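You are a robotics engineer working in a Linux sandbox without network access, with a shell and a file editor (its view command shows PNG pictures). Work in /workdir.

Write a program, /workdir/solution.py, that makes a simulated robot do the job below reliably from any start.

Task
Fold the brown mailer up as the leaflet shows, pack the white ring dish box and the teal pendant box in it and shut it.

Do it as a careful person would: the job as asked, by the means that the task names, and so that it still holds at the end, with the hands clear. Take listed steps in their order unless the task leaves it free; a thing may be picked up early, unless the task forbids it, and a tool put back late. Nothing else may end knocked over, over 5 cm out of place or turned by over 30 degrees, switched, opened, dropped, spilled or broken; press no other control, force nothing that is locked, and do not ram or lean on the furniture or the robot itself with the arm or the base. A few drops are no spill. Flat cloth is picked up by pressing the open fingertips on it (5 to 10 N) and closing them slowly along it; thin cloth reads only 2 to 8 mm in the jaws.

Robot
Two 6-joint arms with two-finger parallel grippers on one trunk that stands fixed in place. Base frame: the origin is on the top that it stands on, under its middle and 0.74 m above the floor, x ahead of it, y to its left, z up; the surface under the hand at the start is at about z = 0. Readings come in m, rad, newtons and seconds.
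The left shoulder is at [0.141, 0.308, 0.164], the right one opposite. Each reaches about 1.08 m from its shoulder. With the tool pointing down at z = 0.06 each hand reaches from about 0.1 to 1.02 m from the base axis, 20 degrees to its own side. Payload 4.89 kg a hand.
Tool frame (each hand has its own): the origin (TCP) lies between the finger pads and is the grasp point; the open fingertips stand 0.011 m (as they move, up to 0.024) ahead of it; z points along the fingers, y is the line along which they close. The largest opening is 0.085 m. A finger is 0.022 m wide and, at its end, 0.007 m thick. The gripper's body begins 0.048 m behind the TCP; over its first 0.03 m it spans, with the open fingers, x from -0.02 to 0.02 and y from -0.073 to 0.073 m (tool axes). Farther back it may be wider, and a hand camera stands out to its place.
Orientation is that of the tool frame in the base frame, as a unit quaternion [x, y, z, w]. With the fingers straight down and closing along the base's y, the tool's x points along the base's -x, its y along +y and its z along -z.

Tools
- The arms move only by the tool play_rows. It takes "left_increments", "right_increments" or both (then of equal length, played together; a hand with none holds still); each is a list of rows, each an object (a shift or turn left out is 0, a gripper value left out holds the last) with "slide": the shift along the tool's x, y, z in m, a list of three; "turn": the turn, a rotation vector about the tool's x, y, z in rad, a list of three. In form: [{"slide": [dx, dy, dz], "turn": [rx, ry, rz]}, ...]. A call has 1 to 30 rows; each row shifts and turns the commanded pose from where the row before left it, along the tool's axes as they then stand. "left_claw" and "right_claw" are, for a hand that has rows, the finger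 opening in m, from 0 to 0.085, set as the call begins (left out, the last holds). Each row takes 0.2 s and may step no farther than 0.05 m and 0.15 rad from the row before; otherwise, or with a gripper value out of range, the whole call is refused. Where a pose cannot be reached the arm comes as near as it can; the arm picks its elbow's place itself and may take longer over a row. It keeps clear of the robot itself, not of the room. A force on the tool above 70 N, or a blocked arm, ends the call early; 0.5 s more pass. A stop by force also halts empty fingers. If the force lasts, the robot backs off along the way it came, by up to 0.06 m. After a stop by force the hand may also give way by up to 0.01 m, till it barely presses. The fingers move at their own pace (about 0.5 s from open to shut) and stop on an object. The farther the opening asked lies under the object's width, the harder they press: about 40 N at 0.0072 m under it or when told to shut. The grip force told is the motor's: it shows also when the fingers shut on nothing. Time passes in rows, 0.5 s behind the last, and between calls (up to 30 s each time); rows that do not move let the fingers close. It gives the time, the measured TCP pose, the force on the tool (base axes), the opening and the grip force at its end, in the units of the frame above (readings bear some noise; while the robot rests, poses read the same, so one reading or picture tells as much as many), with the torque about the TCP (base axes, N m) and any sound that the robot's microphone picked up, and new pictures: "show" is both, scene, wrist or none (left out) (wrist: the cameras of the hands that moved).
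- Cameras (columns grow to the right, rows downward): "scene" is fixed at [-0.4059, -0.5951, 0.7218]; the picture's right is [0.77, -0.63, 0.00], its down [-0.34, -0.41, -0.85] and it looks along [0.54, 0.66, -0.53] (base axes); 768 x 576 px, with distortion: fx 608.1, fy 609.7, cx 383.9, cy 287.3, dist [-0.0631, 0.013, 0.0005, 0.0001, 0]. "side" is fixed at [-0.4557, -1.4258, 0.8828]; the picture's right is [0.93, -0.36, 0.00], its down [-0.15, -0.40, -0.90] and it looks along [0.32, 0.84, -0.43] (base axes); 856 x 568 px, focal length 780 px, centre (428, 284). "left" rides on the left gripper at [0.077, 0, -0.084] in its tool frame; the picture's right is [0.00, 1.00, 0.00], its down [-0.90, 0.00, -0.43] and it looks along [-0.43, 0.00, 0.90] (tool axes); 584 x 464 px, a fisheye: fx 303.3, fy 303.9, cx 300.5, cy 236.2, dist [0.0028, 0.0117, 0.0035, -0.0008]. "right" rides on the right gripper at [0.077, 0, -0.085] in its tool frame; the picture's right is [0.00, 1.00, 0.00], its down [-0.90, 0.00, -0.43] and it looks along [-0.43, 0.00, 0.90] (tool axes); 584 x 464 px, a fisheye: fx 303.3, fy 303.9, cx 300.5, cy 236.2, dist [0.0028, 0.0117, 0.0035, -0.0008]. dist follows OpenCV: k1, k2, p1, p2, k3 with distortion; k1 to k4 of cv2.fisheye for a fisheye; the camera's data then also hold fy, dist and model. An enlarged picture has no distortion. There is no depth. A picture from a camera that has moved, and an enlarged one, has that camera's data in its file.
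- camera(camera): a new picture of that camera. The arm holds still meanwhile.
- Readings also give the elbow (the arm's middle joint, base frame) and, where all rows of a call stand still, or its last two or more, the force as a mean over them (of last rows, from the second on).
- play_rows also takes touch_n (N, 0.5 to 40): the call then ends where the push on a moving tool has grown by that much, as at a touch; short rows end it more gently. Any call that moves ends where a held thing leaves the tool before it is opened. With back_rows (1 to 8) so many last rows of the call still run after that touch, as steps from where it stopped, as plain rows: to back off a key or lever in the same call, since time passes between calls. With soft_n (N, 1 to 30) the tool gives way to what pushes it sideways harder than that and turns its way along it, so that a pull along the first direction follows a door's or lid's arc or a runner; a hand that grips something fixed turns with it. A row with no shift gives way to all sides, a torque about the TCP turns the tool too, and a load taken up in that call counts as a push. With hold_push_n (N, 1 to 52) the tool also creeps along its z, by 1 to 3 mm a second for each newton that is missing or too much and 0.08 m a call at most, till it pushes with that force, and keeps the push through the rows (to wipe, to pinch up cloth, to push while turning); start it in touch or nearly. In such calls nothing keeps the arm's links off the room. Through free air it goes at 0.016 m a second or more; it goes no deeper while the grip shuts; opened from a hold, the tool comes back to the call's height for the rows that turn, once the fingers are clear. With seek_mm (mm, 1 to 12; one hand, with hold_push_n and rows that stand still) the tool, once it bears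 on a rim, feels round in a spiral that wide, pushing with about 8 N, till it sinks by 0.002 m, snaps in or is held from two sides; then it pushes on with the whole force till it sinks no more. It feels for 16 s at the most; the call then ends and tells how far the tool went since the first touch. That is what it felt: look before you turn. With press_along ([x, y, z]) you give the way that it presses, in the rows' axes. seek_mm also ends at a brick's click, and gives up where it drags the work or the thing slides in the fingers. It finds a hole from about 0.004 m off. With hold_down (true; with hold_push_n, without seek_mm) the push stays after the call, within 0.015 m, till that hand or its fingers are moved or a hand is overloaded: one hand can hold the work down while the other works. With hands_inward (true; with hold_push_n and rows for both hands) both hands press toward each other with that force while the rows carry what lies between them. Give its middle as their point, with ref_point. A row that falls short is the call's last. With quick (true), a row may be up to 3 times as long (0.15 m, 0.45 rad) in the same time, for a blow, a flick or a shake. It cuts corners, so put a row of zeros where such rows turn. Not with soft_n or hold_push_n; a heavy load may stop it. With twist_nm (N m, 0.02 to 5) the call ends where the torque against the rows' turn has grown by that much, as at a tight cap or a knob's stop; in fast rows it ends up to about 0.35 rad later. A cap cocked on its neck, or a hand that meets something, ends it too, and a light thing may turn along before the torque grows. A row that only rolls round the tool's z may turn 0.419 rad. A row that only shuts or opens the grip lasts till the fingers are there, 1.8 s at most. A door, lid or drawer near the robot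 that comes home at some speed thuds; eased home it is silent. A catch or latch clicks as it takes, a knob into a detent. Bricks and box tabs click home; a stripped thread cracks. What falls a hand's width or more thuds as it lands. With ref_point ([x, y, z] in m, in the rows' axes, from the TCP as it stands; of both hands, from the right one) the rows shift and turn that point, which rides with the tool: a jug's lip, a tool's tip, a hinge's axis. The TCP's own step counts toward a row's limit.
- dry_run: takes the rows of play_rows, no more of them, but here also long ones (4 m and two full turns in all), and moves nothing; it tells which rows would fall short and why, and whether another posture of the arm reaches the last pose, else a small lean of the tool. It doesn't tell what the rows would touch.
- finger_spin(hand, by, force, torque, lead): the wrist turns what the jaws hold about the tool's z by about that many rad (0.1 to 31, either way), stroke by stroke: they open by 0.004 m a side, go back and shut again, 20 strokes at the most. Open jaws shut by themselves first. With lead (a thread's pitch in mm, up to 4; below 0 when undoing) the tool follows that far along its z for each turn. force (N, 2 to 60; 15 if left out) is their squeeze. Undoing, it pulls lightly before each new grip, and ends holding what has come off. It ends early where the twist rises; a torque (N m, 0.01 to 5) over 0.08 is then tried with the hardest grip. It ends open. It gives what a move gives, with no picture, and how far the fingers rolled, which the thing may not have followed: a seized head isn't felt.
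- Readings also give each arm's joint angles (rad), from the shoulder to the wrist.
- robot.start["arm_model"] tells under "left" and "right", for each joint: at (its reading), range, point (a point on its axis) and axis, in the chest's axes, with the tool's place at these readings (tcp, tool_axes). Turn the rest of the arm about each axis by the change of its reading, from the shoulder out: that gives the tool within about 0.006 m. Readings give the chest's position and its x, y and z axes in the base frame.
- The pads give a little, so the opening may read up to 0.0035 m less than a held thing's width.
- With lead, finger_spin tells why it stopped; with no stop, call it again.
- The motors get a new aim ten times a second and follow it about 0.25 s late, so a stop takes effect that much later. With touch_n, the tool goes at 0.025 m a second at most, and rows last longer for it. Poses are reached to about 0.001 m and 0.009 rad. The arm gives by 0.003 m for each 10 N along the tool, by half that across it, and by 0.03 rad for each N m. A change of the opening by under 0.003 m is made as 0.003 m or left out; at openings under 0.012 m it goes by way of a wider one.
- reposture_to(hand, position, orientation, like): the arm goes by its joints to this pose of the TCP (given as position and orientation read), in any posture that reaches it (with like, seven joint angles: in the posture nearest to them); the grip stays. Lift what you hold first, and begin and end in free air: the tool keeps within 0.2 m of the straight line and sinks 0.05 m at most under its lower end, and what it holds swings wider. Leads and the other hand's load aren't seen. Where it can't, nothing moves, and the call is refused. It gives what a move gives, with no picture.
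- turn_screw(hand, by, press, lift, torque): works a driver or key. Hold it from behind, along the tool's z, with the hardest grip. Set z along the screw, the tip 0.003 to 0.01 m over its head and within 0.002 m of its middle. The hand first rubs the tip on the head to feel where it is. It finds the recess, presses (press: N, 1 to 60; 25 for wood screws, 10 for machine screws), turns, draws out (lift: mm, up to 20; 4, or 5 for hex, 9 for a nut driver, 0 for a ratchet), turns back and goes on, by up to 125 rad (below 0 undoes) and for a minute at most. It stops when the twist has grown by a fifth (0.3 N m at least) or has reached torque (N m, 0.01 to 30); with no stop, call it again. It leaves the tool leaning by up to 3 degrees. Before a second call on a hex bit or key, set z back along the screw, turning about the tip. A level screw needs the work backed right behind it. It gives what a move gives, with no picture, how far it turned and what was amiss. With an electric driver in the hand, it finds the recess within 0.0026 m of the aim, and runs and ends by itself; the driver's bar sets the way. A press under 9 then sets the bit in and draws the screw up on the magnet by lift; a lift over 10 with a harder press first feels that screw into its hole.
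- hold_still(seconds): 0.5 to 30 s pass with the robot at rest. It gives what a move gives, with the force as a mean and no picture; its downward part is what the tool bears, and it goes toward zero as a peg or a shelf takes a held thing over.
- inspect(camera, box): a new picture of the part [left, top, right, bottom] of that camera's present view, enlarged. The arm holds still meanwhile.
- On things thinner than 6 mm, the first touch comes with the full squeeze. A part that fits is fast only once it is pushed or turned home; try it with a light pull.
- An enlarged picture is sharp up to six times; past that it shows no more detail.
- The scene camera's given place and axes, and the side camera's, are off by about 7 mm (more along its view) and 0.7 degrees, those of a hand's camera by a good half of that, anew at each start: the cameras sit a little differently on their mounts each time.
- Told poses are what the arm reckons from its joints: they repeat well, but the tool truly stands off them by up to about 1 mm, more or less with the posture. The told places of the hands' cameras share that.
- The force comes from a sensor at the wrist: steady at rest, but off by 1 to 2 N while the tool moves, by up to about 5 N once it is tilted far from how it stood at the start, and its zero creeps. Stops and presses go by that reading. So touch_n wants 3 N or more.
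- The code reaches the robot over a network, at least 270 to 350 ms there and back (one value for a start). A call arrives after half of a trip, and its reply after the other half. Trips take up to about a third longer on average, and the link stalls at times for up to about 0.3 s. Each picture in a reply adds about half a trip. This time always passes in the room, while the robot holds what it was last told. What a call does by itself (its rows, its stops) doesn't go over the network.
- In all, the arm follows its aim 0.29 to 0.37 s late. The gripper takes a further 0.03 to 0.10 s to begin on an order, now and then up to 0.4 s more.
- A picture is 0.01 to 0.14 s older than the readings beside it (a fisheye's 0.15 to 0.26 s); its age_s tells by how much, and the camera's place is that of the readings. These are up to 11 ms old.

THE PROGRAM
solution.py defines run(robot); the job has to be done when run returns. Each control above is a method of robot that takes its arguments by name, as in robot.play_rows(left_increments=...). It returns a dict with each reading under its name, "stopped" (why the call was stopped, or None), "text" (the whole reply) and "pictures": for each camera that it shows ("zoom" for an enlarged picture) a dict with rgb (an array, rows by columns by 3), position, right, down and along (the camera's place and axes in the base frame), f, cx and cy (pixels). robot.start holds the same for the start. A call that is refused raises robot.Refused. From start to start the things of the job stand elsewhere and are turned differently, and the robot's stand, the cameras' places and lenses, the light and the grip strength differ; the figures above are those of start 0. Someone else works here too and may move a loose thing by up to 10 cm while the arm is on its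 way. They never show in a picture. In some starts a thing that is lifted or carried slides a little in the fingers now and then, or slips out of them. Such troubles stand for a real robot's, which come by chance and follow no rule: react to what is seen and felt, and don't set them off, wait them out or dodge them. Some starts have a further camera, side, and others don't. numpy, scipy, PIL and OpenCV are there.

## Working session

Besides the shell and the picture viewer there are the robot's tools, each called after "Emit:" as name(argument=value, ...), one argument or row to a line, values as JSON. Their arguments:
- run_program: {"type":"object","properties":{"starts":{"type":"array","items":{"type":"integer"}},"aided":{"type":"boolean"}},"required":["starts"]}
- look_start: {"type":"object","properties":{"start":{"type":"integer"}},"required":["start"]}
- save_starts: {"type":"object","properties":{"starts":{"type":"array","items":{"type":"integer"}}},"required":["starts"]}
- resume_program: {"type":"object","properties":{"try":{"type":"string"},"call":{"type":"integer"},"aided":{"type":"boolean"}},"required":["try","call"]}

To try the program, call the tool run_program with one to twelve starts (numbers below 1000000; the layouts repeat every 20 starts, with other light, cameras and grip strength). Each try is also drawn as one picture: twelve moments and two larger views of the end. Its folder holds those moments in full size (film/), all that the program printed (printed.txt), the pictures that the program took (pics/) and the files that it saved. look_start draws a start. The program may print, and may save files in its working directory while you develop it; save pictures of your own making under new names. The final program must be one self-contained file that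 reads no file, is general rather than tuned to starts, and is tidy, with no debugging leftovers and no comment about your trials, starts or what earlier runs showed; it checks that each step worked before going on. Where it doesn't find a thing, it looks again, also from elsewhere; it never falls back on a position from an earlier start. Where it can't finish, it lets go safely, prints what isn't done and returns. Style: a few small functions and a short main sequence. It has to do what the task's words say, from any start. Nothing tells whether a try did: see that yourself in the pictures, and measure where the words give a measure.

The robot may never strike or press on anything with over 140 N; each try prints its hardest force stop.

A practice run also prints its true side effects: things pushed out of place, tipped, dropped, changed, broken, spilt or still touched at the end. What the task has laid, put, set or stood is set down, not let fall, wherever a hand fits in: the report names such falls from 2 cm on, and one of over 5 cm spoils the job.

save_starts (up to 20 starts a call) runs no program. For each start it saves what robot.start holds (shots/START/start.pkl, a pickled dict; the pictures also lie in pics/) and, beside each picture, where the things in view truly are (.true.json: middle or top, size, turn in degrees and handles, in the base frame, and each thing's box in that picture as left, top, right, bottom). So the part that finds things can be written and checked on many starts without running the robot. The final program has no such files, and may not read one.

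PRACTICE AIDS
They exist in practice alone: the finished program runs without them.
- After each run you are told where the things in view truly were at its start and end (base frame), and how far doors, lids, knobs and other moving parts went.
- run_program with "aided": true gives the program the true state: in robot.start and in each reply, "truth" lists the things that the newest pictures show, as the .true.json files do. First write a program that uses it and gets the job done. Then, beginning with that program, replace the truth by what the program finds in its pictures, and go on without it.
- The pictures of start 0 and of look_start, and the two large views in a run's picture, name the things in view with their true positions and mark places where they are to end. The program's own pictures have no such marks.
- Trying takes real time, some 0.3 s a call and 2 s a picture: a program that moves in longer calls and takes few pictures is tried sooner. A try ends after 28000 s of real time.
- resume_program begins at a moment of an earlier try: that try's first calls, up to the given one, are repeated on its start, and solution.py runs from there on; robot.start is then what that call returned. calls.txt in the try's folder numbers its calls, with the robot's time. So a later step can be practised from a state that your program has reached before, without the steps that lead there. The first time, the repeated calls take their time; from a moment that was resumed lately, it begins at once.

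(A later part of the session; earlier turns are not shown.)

View /workdir/tmp/t144.png

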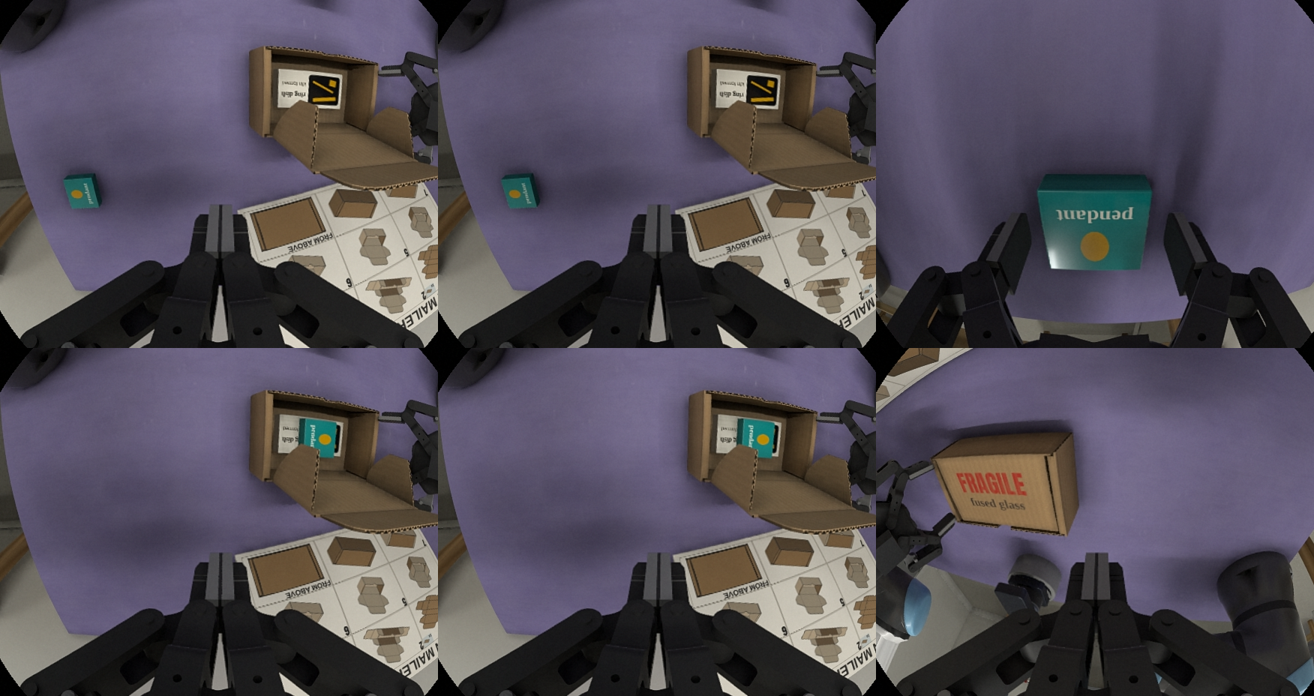

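Emit:
run_program(
  starts=[150,151,152,153,154,155,156,157,158,159],
)

```text
start 150: the program ran to its end; ended at 741 s after 290 calls; force stops 0; side effects: none; picture: runs/053_start150/film.png
truly, at the start (base frame, m): brown mailer middle [0.255, -0.167, 0.002], turned 125.0 degrees; white ring dish box middle [0.219, 0.303, 0.01], turned -162.0 degrees; brown mailer inside top [0.252, -0.169, 0.003], turned 125.0 degrees; teal pendant box middle [0.053, 0.253, 0.009], turned -48.0 degrees; brown mailer left front ear middle [0.384, -0.209, 0.002], turned to -0.0 degrees (shut 90.0, open 0.0); brown mailer front wall middle [0.324, -0.119, 0.002], turned to 0.0 degrees (shut 90.0, open 0.0); brown mailer left wall top middle [0.342, -0.293, 0.002], turned to 0.0 degrees (shut 90.0, open 0.0); brown mailer left inner wall middle [0.361, -0.321, 0.002], turned to 0.0 degrees (shut 90.0, open 0.0); brown mailer left outer wall middle [0.323, -0.265, 0.002], turned to -0.0 degrees (shut 90.0, open 0.0); brown mailer left back ear middle [0.249, -0.302, 0.002], turned to 0.0 degrees (shut 90.0, open 0.0); brown mailer right front ear middle [0.262, -0.031, 0.002], turned to -0.0 degrees (shut 90.0, open 0.0); brown mailer back wall middle [0.186, -0.214, 0.002], turned to -0.0 degrees (shut 90.0, open 0.0)
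truly, at the end (base frame, m): brown mailer middle [0.224, 0.005, 0.002], turned -92.0 degrees; white ring dish box middle [0.221, 0.005, 0.013], turned -91.0 degrees; brown mailer inside top [0.228, 0.005, 0.003], turned -92.0 degrees; teal pendant box middle [0.221, 0.008, 0.032], turned 89.0 degrees; brown mailer right wall top middle [0.221, -0.08, 0.064], turned to 89.2 degrees (shut 90.0, open 0.0); brown mailer left wall top middle [0.227, 0.09, 0.064], turned to 90.2 degrees (shut 90.0, open 0.0); brown mailer lid middle [0.224, 0.005, 0.061], turned to 91.5 degrees (shut 90.0, open 0.0); brown mailer right lid wing middle [0.223, -0.067, 0.039], turned to 100.8 degrees (shut 90.0, open 0.0); brown mailer right inner wall middle [0.221, -0.076, 0.033], turned to 90.1 degrees (shut 90.0, open 0.0); brown mailer right outer wall middle [0.221, -0.083, 0.033], turned to 89.6 degrees (shut 90.0, open 0.0); brown mailer right front ear middle [0.191, -0.079, 0.031], turned to 89.5 degrees (shut 90.0, open 0.0); brown mailer right back ear middle [0.25, -0.081, 0.031], turned to 89.5 degrees (shut 90.0, open 0.0); brown mailer left lid wing middle [0.228, 0.078, 0.039], turned to 101.1 degrees (shut 90.0, open 0.0); brown mailer left back ear middle [0.256, 0.089, 0.031], turned to 89.5 degrees (shut 90.0, open 0.0); brown mailer left outer wall middle [0.227, 0.094, 0.033], turned to 89.6 degrees (shut 90.0, open 0.0); brown mailer left inner wall middle [0.227, 0.087, 0.033], turned to 89.1 degrees (shut 90.0, open 0.0)
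truly, parts that move: brown mailer left front ear turns from 90 (shut) to 0 (open) degrees: -0 at the start, -6.9 to 156.6 on the way, 89.5 at the end; brown mailer front wall turns from 90 (shut) to 0 (open) degrees: 0 at the start, 0 to 139.7 on the way, 89.3 at the end; brown mailer left wall top turns from 90 (shut) to 0 (open) degrees: 0 at the start, 0 to 99.2 on the way, 90.2 at the end; brown mailer left inner wall turns from 90 (shut) to 0 (open) degrees: 0 at the start, 0 to 109.2 on the way, 89.1 at the end; brown mailer left outer wall turns from 90 (shut) to 0 (open) degrees: -0 at the start, -0.5 to 90.4 on the way, 89.6 at the end; brown mailer left back ear turns from 90 (shut) to 0 (open) degrees: 0 at the start, -19.3 to 156.9 on the way, 89.5 at the end; brown mailer right front ear turns from 90 (shut) to 0 (open) degrees: -0 at the start, -11.6 to 155.8 on the way, 89.5 at the end; brown mailer back wall turns from 90 (shut) to 0 (open) degrees: -0 at the start, -0 to 144.6 on the way, 91 at the end

start 151: the program ran to its end; ended at 423 s after 157 calls; force stops 0; side effects: none; picture: runs/053_start151/film.png
truly, at the start (base frame, m): brown mailer middle [0.062, 0.203, 0.002], turned -81.0 degrees; white ring dish box middle [0.254, -0.11, 0.01], turned -175.0 degrees; brown mailer inside top [0.066, 0.204, 0.003], turned -81.0 degrees; teal pendant box middle [0.198, -0.328, 0.009], turned 79.0 degrees; mailer leaflet middle [0.496, 0.142, 0.133], turned -75.0 degrees; brown mailer tuck flap middle [0.302, 0.242, 0.002], turned to -0.0 degrees (shut 90.0, open 0.0)
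truly, at the end (base frame, m): brown mailer middle [0.207, -0.119, 0.002], turned -90.0 degrees; white ring dish box middle [0.484, -0.16, 0.01], turned -90.0 degrees; brown mailer inside top [0.211, -0.119, 0.003], turned -90.0 degrees; teal pendant box middle [0.339, -0.399, 0.009], turned 90.0 degrees; brown mailer tuck flap middle [0.288, -0.12, 0.145], turned to 1.0 degrees (shut 90.0, open 0.0); brown mailer left lid wing middle [0.31, -0.02, 0.07], turned to -7.2 degrees (shut 90.0, open 0.0); brown mailer right lid wing middle [0.31, -0.219, 0.07], turned to -8.6 degrees (shut 90.0, open 0.0); brown mailer lid middle [0.307, -0.12, 0.069], turned to 87.1 degrees (shut 90.0, open 0.0); brown mailer right front ear middle [0.151, -0.227, 0.031], turned to -0.7 degrees (shut 90.0, open 0.0); brown mailer front wall middle [0.152, -0.119, 0.032], turned to 84.2 degrees (shut 90.0, open 0.0); brown mailer left front ear middle [0.152, -0.011, 0.031], turned to -1.2 degrees (shut 90.0, open 0.0); brown mailer left back ear middle [0.289, -0.012, 0.01], turned to -1.4 degrees (shut 90.0, open 0.0); brown mailer left wall top middle [0.208, 0.035, 0.002], turned to 0.2 degrees (shut 90.0, open 0.0); brown mailer left inner wall middle [0.208, 0.068, 0.002], turned to 1.0 degrees (shut 90.0, open 0.0); brown mailer left outer wall middle [0.208, 0.0, 0.002], turned to 0.0 degrees (shut 90.0, open 0.0); brown mailer right outer wall middle [0.207, -0.239, 0.002], turned to 0.1 degrees (shut 90.0, open 0.0)
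truly, parts that move: brown mailer tuck flap turns from 90 (shut) to 0 (open) degrees: -0 at the start, -17.6 to 83.4 on the way, 1 at the end; brown mailer right lid wing turns from 90 (shut) to 0 (open) degrees: 0 at the start, -21.1 to 0.4 on the way, -8.6 at the end; brown mailer lid turns from 90 (shut) to 0 (open) degrees: -0 at the start, -0.1 to 143.6 on the way, 87.1 at the end; brown mailer right back ear turns from 90 (shut) to 0 (open) degrees: 0 at the start, 0 to 0.2 on the way, 0.2 at the end; brown mailer back wall turns from 90 (shut) to 0 (open) degrees: -0 at the start, -0.1 to 76.7 on the way, 16.8 at the end; brown mailer left lid wing turns from 90 (shut) to 0 (open) degrees: 0 at the start, -21.1 to 1.1 on the way, -7.2 at the end; brown mailer right outer wall turns from 90 (shut) to 0 (open) degrees: -0 at the start, -0 to 0.7 on the way, 0.1 at the end; brown mailer right wall top turns from 90 (shut) to 0 (open) degrees: 0 at the start, 0 to 0 on the way, 0 at the end
Stopped: the mailer does not look as it should. Not done: fold the ears in and roll the side walls over them; fold the lid's wings in; pack the white box and the teal box; shut the mailer.

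start 152: the program ran to its end; ended at 764 s after 294 calls; force stops 0; side effects: none; picture: runs/053_start152/film.png
truly, at the start (base frame, m): brown mailer middle [0.055, 0.204, 0.002], turned -58.0 degrees; white ring dish box middle [0.253, -0.147, 0.01], turned 117.0 degrees; brown mailer inside top [0.058, 0.206, 0.003], turned -58.0 degrees; teal pendant box middle [0.017, -0.192, 0.009], turned -16.0 degrees; mailer leaflet middle [0.441, 0.072, 0.133], turned -86.0 degrees; brown mailer right lid wing middle [0.248, 0.208, 0.002], turned to 0.0 degrees (shut 90.0, open 0.0); brown mailer right inner wall middle [0.155, 0.045, 0.002], turned to 0.0 degrees (shut 90.0, open 0.0); brown mailer right back ear middle [0.182, 0.156, 0.002], turned to 0.0 degrees (shut 90.0, open 0.0); brown mailer tuck flap middle [0.262, 0.334, 0.002], turned to -0.0 degrees (shut 90.0, open 0.0); brown mailer right wall top middle [0.137, 0.074, 0.002], turned to 0.0 degrees (shut 90.0, open 0.0); brown mailer right outer wall middle [0.118, 0.103, 0.002], turned to -0.0 degrees (shut 90.0, open 0.0); brown mailer left lid wing middle [0.142, 0.377, 0.002], turned to 0.0 degrees (shut 90.0, open 0.0); brown mailer lid middle [0.195, 0.292, 0.002], turned to -0.0 degrees (shut 90.0, open 0.0); brown mailer back wall middle [0.126, 0.249, 0.002], turned to -0.0 degrees (shut 90.0, open 0.0); brown mailer right front ear middle [0.043, 0.069, 0.002], turned to -0.0 degrees (shut 90.0, open 0.0); brown mailer left back ear middle [0.067, 0.339, 0.002], turned to 0.0 degrees (shut 90.0, open 0.0)
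truly, at the end (base frame, m): brown mailer middle [0.221, -0.003, 0.002], turned -88.0 degrees; white ring dish box middle [0.219, -0.001, 0.013], turned -88.0 degrees; brown mailer inside top [0.225, -0.002, 0.003], turned -88.0 degrees; teal pendant box middle [0.221, -0.002, 0.032], turned -88.0 degrees; brown mailer left wall top middle [0.218, 0.083, 0.064], turned to 89.8 degrees (shut 90.0, open 0.0); brown mailer right wall top middle [0.224, -0.088, 0.063], turned to 91.6 degrees (shut 90.0, open 0.0); brown mailer lid middle [0.222, -0.003, 0.061], turned to 91.5 degrees (shut 90.0, open 0.0); brown mailer left lid wing middle [0.22, 0.07, 0.039], turned to 100.9 degrees (shut 90.0, open 0.0); brown mailer left inner wall middle [0.218, 0.079, 0.033], turned to 89.6 degrees (shut 90.0, open 0.0); brown mailer left outer wall middle [0.218, 0.086, 0.033], turned to 89.6 degrees (shut 90.0, open 0.0); brown mailer left back ear middle [0.247, 0.084, 0.031], turned to 89.5 degrees (shut 90.0, open 0.0); brown mailer right lid wing middle [0.225, -0.075, 0.039], turned to 101.1 degrees (shut 90.0, open 0.0); brown mailer right back ear middle [0.253, -0.087, 0.031], turned to 89.5 degrees (shut 90.0, open 0.0); brown mailer right outer wall middle [0.224, -0.091, 0.033], turned to 89.6 degrees (shut 90.0, open 0.0); brown mailer right inner wall middle [0.224, -0.084, 0.033], turned to 87.7 degrees (shut 90.0, open 0.0); brown mailer right front ear middle [0.194, -0.089, 0.031], turned to 89.5 degrees (shut 90.0, open 0.0)
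truly, parts that move: brown mailer right lid wing turns from 90 (shut) to 0 (open) degrees: 0 at the start, 0 to 172 on the way, 101.1 at the end; brown mailer right inner wall turns from 90 (shut) to 0 (open) degrees: 0 at the start, 0 to 109.1 on the way, 87.7 at the end; brown mailer right back ear turns from 90 (shut) to 0 (open) degrees: 0 at the start, -17.4 to 156.5 on the way, 89.5 at the end; brown mailer tuck flap turns from 90 (shut) to 0 (open) degrees: -0 at the start, -9.8 to 108.7 on the way, 88.1 at the end; brown mailer right wall top turns from 90 (shut) to 0 (open) degrees: 0 at the start, 0 to 99.4 on the way, 91.6 at the end; brown mailer right outer wall turns from 90 (shut) to 0 (open) degrees: -0 at the start, -0.4 to 90.4 on the way, 89.6 at the end; brown mailer left lid wing turns from 90 (shut) to 0 (open) degrees: 0 at the start, -0.5 to 172 on the way, 100.9 at the end; brown mailer lid turns from 90 (shut) to 0 (open) degrees: -0 at the start, -8.8 to 91.5 on the way, 91.5 at the end

start 153: the program ran to its end; ended at 747 s after 287 calls; force stops 0; side effects: none; picture: runs/053_start153/film.png
truly, at the start (base frame, m): brown mailer middle [0.174, -0.248, 0.002], turned 63.0 degrees; white ring dish box middle [0.001, 0.235, 0.01], turned -6.0 degrees; brown mailer inside top [0.171, -0.246, 0.003], turned 63.0 degrees; teal pendant box middle [0.287, 0.221, 0.009], turned 100.0 degrees; brown mailer left front ear middle [0.198, -0.381, 0.002], turned to -0.0 degrees (shut 90.0, open 0.0); brown mailer front wall middle [0.248, -0.286, 0.002], turned to 0.0 degrees (shut 90.0, open 0.0); brown mailer right front ear middle [0.297, -0.189, 0.002], turned to -0.0 degrees (shut 90.0, open 0.0); brown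 mailer left outer wall middle [0.12, -0.354, 0.002], turned to -0.0 degrees (shut 90.0, open 0.0); brown mailer left wall top middle [0.104, -0.385, 0.002], turned to 0.0 degrees (shut 90.0, open 0.0); brown mailer left inner wall middle [0.089, -0.415, 0.002], turned to 0.0 degrees (shut 90.0, open 0.0)
truly, at the end (base frame, m): brown mailer middle [0.223, 0.003, 0.002], turned -91.0 degrees; white ring dish box middle [0.22, 0.002, 0.013], turned 89.0 degrees; brown mailer inside top [0.227, 0.003, 0.003], turned -91.0 degrees; teal pendant box middle [0.221, 0.004, 0.032], turned 179.0 degrees; brown mailer right wall top middle [0.221, -0.083, 0.064], turned to 90.9 degrees (shut 90.0, open 0.0); brown mailer left wall top middle [0.225, 0.088, 0.064], turned to 90.8 degrees (shut 90.0, open 0.0); brown mailer lid middle [0.224, 0.003, 0.061], turned to 91.5 degrees (shut 90.0, open 0.0); brown mailer right lid wing middle [0.223, -0.07, 0.039], turned to 100.6 degrees (shut 90.0, open 0.0); brown mailer right outer wall middle [0.221, -0.086, 0.033], turned to 89.6 degrees (shut 90.0, open 0.0); brown mailer right inner wall middle [0.222, -0.079, 0.033], turned to 88.4 degrees (shut 90.0, open 0.0); brown mailer right front ear middle [0.192, -0.082, 0.031], turned to 89.5 degrees (shut 90.0, open 0.0); brown mailer right back ear middle [0.25, -0.083, 0.031], turned to 89.5 degrees (shut 90.0, open 0.0); brown mailer left lid wing middle [0.226, 0.075, 0.039], turned to 100.8 degrees (shut 90.0, open 0.0); brown mailer left back ear middle [0.254, 0.087, 0.031], turned to 89.5 degrees (shut 90.0, open 0.0); brown mailer left outer wall middle [0.225, 0.091, 0.033], turned to 89.6 degrees (shut 90.0, open 0.0); brown mailer left inner wall middle [0.225,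 0.084, 0.033], turned to 88.5 degrees (shut 90.0, open 0.0)
truly, parts that move: brown mailer left front ear turns from 90 (shut) to 0 (open) degrees: -0 at the start, -9 to 159 on the way, 89.5 at the end; brown mailer front wall turns from 90 (shut) to 0 (open) degrees: 0 at the start, 0 to 140.7 on the way, 89.3 at the end; brown mailer right front ear turns from 90 (shut) to 0 (open) degrees: -0 at the start, -9 to 155.6 on the way, 89.5 at the end; brown mailer left outer wall turns from 90 (shut) to 0 (open) degrees: -0 at the start, -0 to 90.4 on the way, 89.6 at the end; brown mailer left wall top turns from 90 (shut) to 0 (open) degrees: 0 at the start, 0 to 99.2 on the way, 90.8 at the end; brown mailer left inner wall turns from 90 (shut) to 0 (open) degrees: 0 at the start, 0 to 109.8 on the way, 88.5 at the end; brown mailer right inner wall turns from 90 (shut) to 0 (open) degrees: 0 at the start, 0 to 110.3 on the way, 88.4 at the end; brown mailer right wall top turns from 90 (shut) to 0 (open) degrees: 0 at the start, 0 to 95.9 on the way, 90.9 at the end

start 154: the program ran to its end; ended at 827 s after 316 calls; force stops 0; side effects: none; picture: runs/053_start154/film.png
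truly, at the start (base frame, m): brown mailer middle [0.047, 0.175, 0.002], turned -95.0 degrees; white ring dish box middle [0.083, -0.263, 0.01], turned -2.0 degrees; brown mailer inside top [0.051, 0.174, 0.003], turned -95.0 degrees; teal pendant box middle [0.161, -0.094, 0.009], turned -26.0 degrees; mailer leaflet middle [0.416, 0.256, 0.133], turned -75.0 degrees; brown mailer tuck flap middle [0.29, 0.153, 0.002], turned to -0.0 degrees (shut 90.0, open 0.0); brown mailer left lid wing middle [0.221, 0.259, 0.002], turned to 0.0 degrees (shut 90.0, open 0.0); brown mailer left back ear middle [0.139, 0.275, 0.002], turned to 0.0 degrees (shut 90.0, open 0.0); brown mailer right lid wing middle [0.203, 0.061, 0.002], turned to 0.0 degrees (shut 90.0, open 0.0)
truly, at the end (base frame, m): brown mailer middle [0.222, -0.005, 0.002], turned -88.0 degrees; white ring dish box middle [0.219, -0.005, 0.013], turned 92.0 degrees; brown mailer inside top [0.226, -0.004, 0.003], turned -88.0 degrees; brown mailer left wall top middle [0.219, 0.081, 0.064], turned to 88.4 degrees (shut 90.0, open 0.0); brown mailer right wall top middle [0.225, -0.09, 0.064], turned to 90.1 degrees (shut 90.0, open 0.0); brown mailer lid middle [0.223, -0.005, 0.061], turned to 91.5 degrees (shut 90.0, open 0.0); brown mailer left lid wing middle [0.221, 0.068, 0.039], turned to 101.1 degrees (shut 90.0, open 0.0); brown mailer left inner wall middle [0.219, 0.077, 0.033], turned to 90.9 degrees (shut 90.0, open 0.0); brown mailer left outer wall middle [0.219, 0.084, 0.033], turned to 89.6 degrees (shut 90.0, open 0.0); brown mailer left front ear middle [0.189, 0.079, 0.031], turned to 89.5 degrees (shut 90.0, open 0.0); brown mailer left back ear middle [0.248, 0.082, 0.031],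 turned to 89.5 degrees (shut 90.0, open 0.0); brown mailer right lid wing middle [0.226, -0.077, 0.039], turned to 101.1 degrees (shut 90.0, open 0.0); brown mailer right back ear middle [0.254, -0.089, 0.031], turned to 89.5 degrees (shut 90.0, open 0.0); brown mailer right outer wall middle [0.226, -0.093, 0.033], turned to 89.6 degrees (shut 90.0, open 0.0); brown mailer right inner wall middle [0.225, -0.086, 0.033], turned to 89.2 degrees (shut 90.0, open 0.0); brown mailer right front ear middle [0.196, -0.091, 0.031], turned to 89.5 degrees (shut 90.0, open 0.0)
truly, parts that move: brown mailer tuck flap turns from 90 (shut) to 0 (open) degrees: -0 at the start, -10 to 107.1 on the way, 88.1 at the end; brown mailer left lid wing turns from 90 (shut) to 0 (open) degrees: 0 at the start, -0.6 to 172 on the way, 101.1 at the end; brown mailer left back ear turns from 90 (shut) to 0 (open) degrees: 0 at the start, -19.3 to 151.8 on the way, 89.5 at the end; brown mailer right lid wing turns from 90 (shut) to 0 (open) degrees: 0 at the start, 0 to 172 on the way, 101.1 at the end; brown mailer lid turns from 90 (shut) to 0 (open) degrees: -0 at the start, -8.3 to 91.5 on the way, 91.5 at the end; brown mailer back wall turns from 90 (shut) to 0 (open) degrees: -0 at the start, -0.1 to 144.6 on the way, 91 at the end; brown mailer right back ear turns from 90 (shut) to 0 (open) degrees: 0 at the start, -19.3 to 155.6 on the way, 89.5 at the end; brown mailer right outer wall turns from 90 (shut) to 0 (open) degrees: -0 at the start, -0.4 to 90.4 on the way, 89.6 at the end

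start 155: the program ran to its end; ended at 641 s after 254 calls; force stops 0; side effects: none; picture: runs/053_start155/film.png
truly, at the start (base frame, m): brown mailer middle [0.099, -0.203, 0.002], turned -121.0 degrees; white ring dish box middle [0.153, -0.697, 0.01], turned -24.0 degrees; brown mailer inside top [0.102, -0.205, 0.003], turned -121.0 degrees; teal pendant box middle [0.295, -0.612, 0.009], turned -174.0 degrees; mailer leaflet middle [0.454, -0.239, 0.133], turned -86.0 degrees; brown mailer left lid wing middle [0.292, -0.201, 0.002], turned to 0.0 degrees (shut 90.0, open 0.0); brown mailer left inner wall middle [0.194, -0.042, 0.002], turned to 0.0 degrees (shut 90.0, open 0.0); brown mailer left back ear middle [0.224, -0.152, 0.002], turned to 0.0 degrees (shut 90.0, open 0.0); brown mailer left wall top middle [0.177, -0.071, 0.002], turned to 0.0 degrees (shut 90.0, open 0.0); brown mailer left outer wall middle [0.159, -0.1, 0.002], turned to -0.0 degrees (shut 90.0, open 0.0); brown mailer lid middle [0.241, -0.287, 0.002], turned to -0.0 degrees (shut 90.0, open 0.0); brown mailer tuck flap middle [0.308, -0.327, 0.002], turned to -0.0 degrees (shut 90.0, open 0.0); brown mailer back wall middle [0.171, -0.246, 0.002], turned to -0.0 degrees (shut 90.0, open 0.0); brown mailer left front ear middle [0.083, -0.068, 0.002], turned to -0.0 degrees (shut 90.0, open 0.0)
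truly, at the end (base frame, m): brown mailer middle [0.228, -0.007, 0.002], turned -84.0 degrees; white ring dish box middle [0.225, -0.006, 0.013], turned 95.0 degrees; brown mailer inside top [0.232, -0.007, 0.003], turned -84.0 degrees; brown mailer left wall top middle [0.219, 0.077, 0.064], turned to 87.9 degrees (shut 90.0, open 0.0); brown mailer right wall top middle [0.238, -0.092, 0.064], turned to 90.6 degrees (shut 90.0, open 0.0); brown mailer lid middle [0.229, -0.007, 0.061], turned to 91.5 degrees (shut 90.0, open 0.0); brown mailer left lid wing middle [0.222, 0.065, 0.039], turned to 101.0 degrees (shut 90.0, open 0.0); brown mailer left inner wall middle [0.22, 0.074, 0.033], turned to 91.4 degrees (shut 90.0, open 0.0); brown mailer left outer wall middle [0.219, 0.081, 0.033], turned to 89.6 degrees (shut 90.0, open 0.0); brown mailer left front ear middle [0.19, 0.074, 0.031], turned to 89.5 degrees (shut 90.0, open 0.0); brown mailer left back ear middle [0.248, 0.08, 0.031], turned to 89.5 degrees (shut 90.0, open 0.0); brown mailer right lid wing middle [0.238, -0.082, 0.039], turned to 95.7 degrees (shut 90.0, open 0.0); brown mailer right back ear middle [0.266, -0.089, 0.031], turned to 89.5 degrees (shut 90.0, open 0.0); brown mailer right outer wall middle [0.238, -0.095, 0.033], turned to 89.6 degrees (shut 90.0, open 0.0); brown mailer right inner wall middle [0.237, -0.088, 0.033], turned to 88.8 degrees (shut 90.0, open 0.0); brown mailer right front ear middle [0.208, -0.095, 0.031], turned to 89.5 degrees (shut 90.0, open 0.0)
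truly, parts that move: brown mailer left lid wing turns from 90 (shut) to 0 (open) degrees: 0 at the start, 0 to 172 on the way, 101 at the end; brown mailer left inner wall turns from 90 (shut) to 0 (open) degrees: 0 at the start, 0 to 109.7 on the way, 91.4 at the end; brown mailer left back ear turns from 90 (shut) to 0 (open) degrees: 0 at the start, -13.8 to 159.3 on the way, 89.5 at the end; brown mailer left wall top turns from 90 (shut) to 0 (open) degrees: 0 at the start, 0 to 99.2 on the way, 87.9 at the end; brown mailer left outer wall turns from 90 (shut) to 0 (open) degrees: -0 at the start, -0 to 90.4 on the way, 89.6 at the end; brown mailer lid turns from 90 (shut) to 0 (open) degrees: -0 at the start, -9 to 91.5 on the way, 91.5 at the end; brown mailer tuck flap turns from 90 (shut) to 0 (open) degrees: -0 at the start, -10 to 107.3 on the way, 88.1 at the end; brown mailer back wall turns from 90 (shut) to 0 (open) degrees: -0 at the start, -0.1 to 142.7 on the way, 91 at the end

start 156: the program ran to its end; ended at 748 s after 292 calls; force stops 0; side effects: none; picture: runs/053_start156/film.png
truly, at the start (base frame, m): brown mailer middle [0.116, 0.208, 0.002], turned -75.0 degrees; white ring dish box middle [0.358, -0.023, 0.01], turned 103.0 degrees; brown mailer inside top [0.12, 0.209, 0.003], turned -75.0 degrees; teal pendant box middle [0.153, -0.145, 0.009], turned -168.0 degrees; mailer leaflet middle [0.507, 0.288, 0.133], turned -86.0 degrees; brown mailer right lid wing middle [0.302, 0.155, 0.002], turned to 0.0 degrees (shut 90.0, open 0.0); brown mailer left lid wing middle [0.25, 0.347, 0.002], turned to 0.0 degrees (shut 90.0, open 0.0); brown mailer tuck flap middle [0.352, 0.271, 0.002], turned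 to -0.0 degrees (shut 90.0, open 0.0); brown mailer right back ear middle [0.224, 0.125, 0.002], turned to 0.0 degrees (shut 90.0, open 0.0); brown mailer left back ear middle [0.167, 0.333, 0.002], turned to 0.0 degrees (shut 90.0, open 0.0); brown mailer lid middle [0.276, 0.251, 0.002], turned to -0.0 degrees (shut 90.0, open 0.0); brown mailer right inner wall middle [0.165, 0.026, 0.002], turned to 0.0 degrees (shut 90.0, open 0.0); brown mailer right wall top middle [0.157, 0.059, 0.002], turned to 0.0 degrees (shut 90.0, open 0.0); brown mailer right outer wall middle [0.148, 0.092, 0.002], turned to -0.0 degrees (shut 90.0, open 0.0); brown mailer left inner wall middle [0.067, 0.389, 0.002], turned to 0.0 degrees (shut 90.0, open 0.0); brown mailer back wall middle [0.197, 0.229, 0.002], turned to -0.0 degrees (shut 90.0, open 0.0)
truly, at the end (base frame, m): brown mailer middle [0.223, -0.004, 0.002], turned -88.0 degrees; white ring dish box middle [0.221, -0.005, 0.013], turned 91.0 degrees; brown mailer inside top [0.227, -0.004, 0.003], turned -88.0 degrees; teal pendant box middle [0.222, -0.006, 0.032], turned -88.0 degrees; brown mailer left wall top middle [0.22, 0.081, 0.064], turned to 88.4 degrees (shut 90.0, open 0.0); brown mailer right wall top middle [0.226, -0.089, 0.064], turned to 90.8 degrees (shut 90.0, open 0.0); brown mailer lid middle [0.224, -0.004, 0.061], turned to 91.5 degrees (shut 90.0, open 0.0); brown mailer left lid wing middle [0.222, 0.069, 0.039], turned to 101.1 degrees (shut 90.0, open 0.0); brown mailer left inner wall middle [0.221, 0.077, 0.033], turned to 90.9 degrees (shut 90.0, open 0.0); brown mailer left outer wall middle [0.22, 0.084, 0.033], turned to 89.6 degrees (shut 90.0, open 0.0); brown mailer left front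 ear middle [0.191, 0.08, 0.031], turned to 89.4 degrees (shut 90.0, open 0.0); brown mailer left back ear middle [0.249, 0.082, 0.031], turned to 89.5 degrees (shut 90.0, open 0.0); brown mailer right lid wing middle [0.227, -0.077, 0.039], turned to 101.1 degrees (shut 90.0, open 0.0); brown mailer right back ear middle [0.255, -0.088, 0.031], turned to 89.5 degrees (shut 90.0, open 0.0); brown mailer right outer wall middle [0.226, -0.093, 0.033], turned to 89.6 degrees (shut 90.0, open 0.0); brown mailer right inner wall middle [0.226, -0.085, 0.033], turned to 88.6 degrees (shut 90.0, open 0.0)
truly, parts that move: brown mailer right lid wing turns from 90 (shut) to 0 (open) degrees: 0 at the start, 0 to 172 on the way, 101.1 at the end; brown mailer left lid wing turns from 90 (shut) to 0 (open) degrees: 0 at the start, 0 to 172 on the way, 101.1 at the end; brown mailer tuck flap turns from 90 (shut) to 0 (open) degrees: -0 at the start, -9.8 to 107.3 on the way, 88.1 at the end; brown mailer right back ear turns from 90 (shut) to 0 (open) degrees: 0 at the start, -16.7 to 159.6 on the way, 89.5 at the end; brown mailer left back ear turns from 90 (shut) to 0 (open) degrees: 0 at the start, -16.7 to 152.1 on the way, 89.5 at the end; brown mailer lid turns from 90 (shut) to 0 (open) degrees: -0 at the start, -8.4 to 91.5 on the way, 91.5 at the end; brown mailer right inner wall turns from 90 (shut) to 0 (open) degrees: 0 at the start, -0.7 to 110 on the way, 88.6 at the end; brown mailer right wall top turns from 90 (shut) to 0 (open) degrees: 0 at the start, 0 to 99.3 on the way, 90.8 at the end

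start 157: the program ran to its end; ended at 711 s after 284 calls; force stops 0; side effects: none; picture: runs/053_start157/film.png
truly, at the start (base frame, m): brown mailer middle [0.243, -0.191, 0.002], turned 87.0 degrees; white ring dish box middle [0.139, 0.108, 0.01], turned -53.0 degrees; brown mailer inside top [0.239, -0.191, 0.003], turned 87.0 degrees; teal pendant box middle [0.067, 0.216, 0.009], turned 106.0 degrees; brown mailer right front ear middle [0.33, -0.087, 0.002], turned to -0.0 degrees (shut 90.0, open 0.0); brown mailer right inner wall middle [0.251, -0.003, 0.002], turned to 0.0 degrees (shut 90.0, open 0.0)
truly, at the end (base frame, m): brown mailer middle [0.226, 0.005, 0.002], turned -93.0 degrees; white ring dish box middle [0.223, 0.005, 0.013], turned -93.0 degrees; brown mailer inside top [0.23, 0.005, 0.003], turned -93.0 degrees; teal pendant box middle [0.225, 0.007, 0.032], turned 177.0 degrees; brown mailer right wall top middle [0.222, -0.08, 0.064], turned to 88.2 degrees (shut 90.0, open 0.0); brown mailer left wall top middle [0.231, 0.09, 0.064], turned to 90.5 degrees (shut 90.0, open 0.0); brown mailer lid middle [0.227, 0.005, 0.061], turned to 91.5 degrees (shut 90.0, open 0.0); brown mailer right lid wing middle [0.224, -0.068, 0.039], turned to 101.1 degrees (shut 90.0, open 0.0); brown mailer right inner wall middle [0.222, -0.077, 0.033], turned to 91.1 degrees (shut 90.0, open 0.0); brown mailer right outer wall middle [0.221, -0.084, 0.033], turned to 89.6 degrees (shut 90.0, open 0.0); brown mailer right front ear middle [0.192, -0.079, 0.031], turned to 89.5 degrees (shut 90.0, open 0.0); brown mailer right back ear middle [0.25, -0.082, 0.031], turned to 89.5 degrees (shut 90.0, open 0.0);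 brown mailer left lid wing middle [0.232, 0.077, 0.039], turned to 100.8 degrees (shut 90.0, open 0.0); brown mailer left back ear middle [0.26, 0.088, 0.031], turned to 89.5 degrees (shut 90.0, open 0.0); brown mailer left outer wall middle [0.231, 0.093, 0.033], turned to 89.6 degrees (shut 90.0, open 0.0); brown mailer left inner wall middle [0.231, 0.086, 0.033], turned to 88.8 degrees (shut 90.0, open 0.0)
truly, parts that move: brown mailer right front ear turns from 90 (shut) to 0 (open) degrees: -0 at the start, -6.6 to 156.3 on the way, 89.5 at the end; brown mailer right inner wall turns from 90 (shut) to 0 (open) degrees: 0 at the start, 0 to 109.9 on the way, 91.1 at the end; brown mailer right wall top turns from 90 (shut) to 0 (open) degrees: 0 at the start, 0 to 92.2 on the way, 88.2 at the end; brown mailer right outer wall turns from 90 (shut) to 0 (open) degrees: -0 at the start, -16.9 to 90.4 on the way, 89.6 at the end; brown mailer right back ear turns from 90 (shut) to 0 (open) degrees: 0 at the start, -19.2 to 152.1 on the way, 89.5 at the end; brown mailer right lid wing turns from 90 (shut) to 0 (open) degrees: 0 at the start, 0 to 172 on the way, 101.1 at the end; brown mailer front wall turns from 90 (shut) to 0 (open) degrees: 0 at the start, 0 to 139.3 on the way, 89.3 at the end; brown mailer back wall turns from 90 (shut) to 0 (open) degrees: -0 at the start, -0.1 to 144.6 on the way, 91 at the end

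start 158: the program ran to its end; ended at 795 s after 310 calls; force stops 0; side effects: none; picture: runs/053_start158/film.png
truly, at the start (base frame, m): brown mailer middle [0.039, 0.185, 0.002], turned -73.0 degrees; white ring dish box middle [0.287, -0.287, 0.01], turned -153.0 degrees; brown mailer inside top [0.043, 0.186, 0.003], turned -73.0 degrees; teal pendant box middle [0.277, -0.028, 0.009], turned -46.0 degrees; mailer leaflet middle [0.502, 0.249, 0.133], turned -77.0 degrees; brown mailer right lid wing middle [0.227, 0.138, 0.002], turned to 0.0 degrees (shut 90.0, open 0.0); brown mailer tuck flap middle [0.273, 0.256, 0.002], turned to -0.0 degrees (shut 90.0, open 0.0)
truly, at the end (base frame, m): brown mailer middle [0.223, -0.003, 0.002], turned -88.0 degrees; white ring dish box middle [0.22, -0.002, 0.013], turned 91.0 degrees; brown mailer inside top [0.227, -0.003, 0.003], turned -88.0 degrees; teal pendant box middle [0.221, -0.002, 0.032], turned 92.0 degrees; brown mailer left wall top middle [0.22, 0.082, 0.063], turned to 91.0 degrees (shut 90.0, open 0.0); brown mailer right wall top middle [0.225, -0.088, 0.063], turned to 91.0 degrees (shut 90.0, open 0.0); brown mailer lid middle [0.223, -0.003, 0.061], turned to 91.5 degrees (shut 90.0, open 0.0); brown mailer left lid wing middle [0.222, 0.07, 0.039], turned to 100.9 degrees (shut 90.0, open 0.0); brown mailer left outer wall middle [0.22, 0.086, 0.033], turned to 89.6 degrees (shut 90.0, open 0.0); brown mailer left inner wall middle [0.22, 0.078, 0.033], turned to 88.3 degrees (shut 90.0, open 0.0); brown mailer left front ear middle [0.19, 0.081, 0.031], turned to 89.5 degrees (shut 90.0, open 0.0); brown mailer left back ear middle [0.249, 0.083, 0.031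], turned to 89.5 degrees (shut 90.0, open 0.0); brown mailer right lid wing middle [0.226, -0.076, 0.039], turned to 100.9 degrees (shut 90.0, open 0.0); brown mailer right back ear middle [0.254, -0.087, 0.031], turned to 89.5 degrees (shut 90.0, open 0.0); brown mailer right outer wall middle [0.226, -0.091, 0.033], turned to 89.6 degrees (shut 90.0, open 0.0); brown mailer right inner wall middle [0.225, -0.084, 0.033], turned to 88.3 degrees (shut 90.0, open 0.0)
truly, parts that move: brown mailer right lid wing turns from 90 (shut) to 0 (open) degrees: 0 at the start, 0 to 172 on the way, 100.9 at the end; brown mailer tuck flap turns from 90 (shut) to 0 (open) degrees: -0 at the start, -8.9 to 105.8 on the way, 88.1 at the end; brown mailer lid turns from 90 (shut) to 0 (open) degrees: -0 at the start, -8.2 to 91.5 on the way, 91.5 at the end; brown mailer right back ear turns from 90 (shut) to 0 (open) degrees: 0 at the start, -18.4 to 156.6 on the way, 89.5 at the end; brown mailer back wall turns from 90 (shut) to 0 (open) degrees: -0 at the start, -0 to 144.3 on the way, 91 at the end; brown mailer left lid wing turns from 90 (shut) to 0 (open) degrees: 0 at the start, 0 to 172 on the way, 100.9 at the end; brown mailer right outer wall turns from 90 (shut) to 0 (open) degrees: -0 at the start, -0.1 to 90.4 on the way, 89.6 at the end; brown mailer right wall top turns from 90 (shut) to 0 (open) degrees: 0 at the start, 0 to 99.4 on the way, 91 at the end

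start 159: the program ran to its end; ended at 778 s after 305 calls; force stops 0; side effects: none; picture: runs/053_start159/film.png
truly, at the start (base frame, m): brown mailer middle [0.109, 0.189, 0.002], turned -107.0 degrees; white ring dish box middle [0.34, -0.127, 0.01], turned -95.0 degrees; brown mailer inside top [0.113, 0.188, 0.003], turned -107.0 degrees; teal pendant box middle [0.284, -0.259, 0.009], turned 1.0 degrees; mailer leaflet middle [0.52, 0.223, 0.133], turned -77.0 degrees
truly, at the end (base frame, m): brown mailer middle [0.223, -0.002, 0.002], turned -88.0 degrees; white ring dish box middle [0.22, -0.002, 0.013], turned -88.0 degrees; brown mailer inside top [0.227, -0.002, 0.003], turned -88.0 degrees; teal pendant box middle [0.223, -0.001, 0.032], turned 2.0 degrees; brown mailer left wall top middle [0.22, 0.083, 0.063], turned to 92.4 degrees (shut 90.0, open 0.0); brown mailer right wall top middle [0.226, -0.087, 0.063], turned to 92.3 degrees (shut 90.0, open 0.0); brown mailer lid middle [0.223, -0.002, 0.061], turned to 91.5 degrees (shut 90.0, open 0.0); brown mailer left lid wing middle [0.222, 0.071, 0.039], turned to 101.1 degrees (shut 90.0, open 0.0); brown mailer left outer wall middle [0.22, 0.087, 0.033], turned to 89.6 degrees (shut 90.0, open 0.0); brown mailer left inner wall middle [0.22, 0.08, 0.033], turned to 86.9 degrees (shut 90.0, open 0.0); brown mailer right lid wing middle [0.227, -0.074, 0.039], turned to 101.0 degrees (shut 90.0, open 0.0); brown mailer right back ear middle [0.255, -0.086, 0.031], turned to 89.5 degrees (shut 90.0, open 0.0); brown mailer right outer wall middle [0.226, -0.09, 0.033], turned to 89.6 degrees (shut 90.0, open 0.0); brown mailer right inner wall middle [0.226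, -0.083, 0.033], turned to 87.1 degrees (shut 90.0, open 0.0); brown mailer right front ear middle [0.196, -0.088, 0.031], turned to 89.5 degrees (shut 90.0, open 0.0); brown mailer back wall middle [0.275, 0.0, 0.033], turned to 91.0 degrees (shut 90.0, open 0.0)
truly, parts that move: brown mailer lid turns from 90 (shut) to 0 (open) degrees: -0 at the start, -8.6 to 91.5 on the way, 91.5 at the end; brown mailer tuck flap turns from 90 (shut) to 0 (open) degrees: -0 at the start, -9.3 to 106 on the way, 88.1 at the end; brown mailer left lid wing turns from 90 (shut) to 0 (open) degrees: 0 at the start, 0 to 172 on the way, 101.1 at the end; brown mailer back wall turns from 90 (shut) to 0 (open) degrees: -0 at the start, -0.1 to 143.9 on the way, 91 at the end; brown mailer right lid wing turns from 90 (shut) to 0 (open) degrees: 0 at the start, 0 to 172 on the way, 101 at the end; brown mailer left back ear turns from 90 (shut) to 0 (open) degrees: 0 at the start, -17.4 to 152.3 on the way, 89.5 at the end; brown mailer right back ear turns from 90 (shut) to 0 (open) degrees: 0 at the start, -17.4 to 156.7 on the way, 89.5 at the end; brown mailer left outer wall turns from 90 (shut) to 0 (open) degrees: -0 at the start, -18.7 to 90.4 on the way, 89.6 at the end
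```

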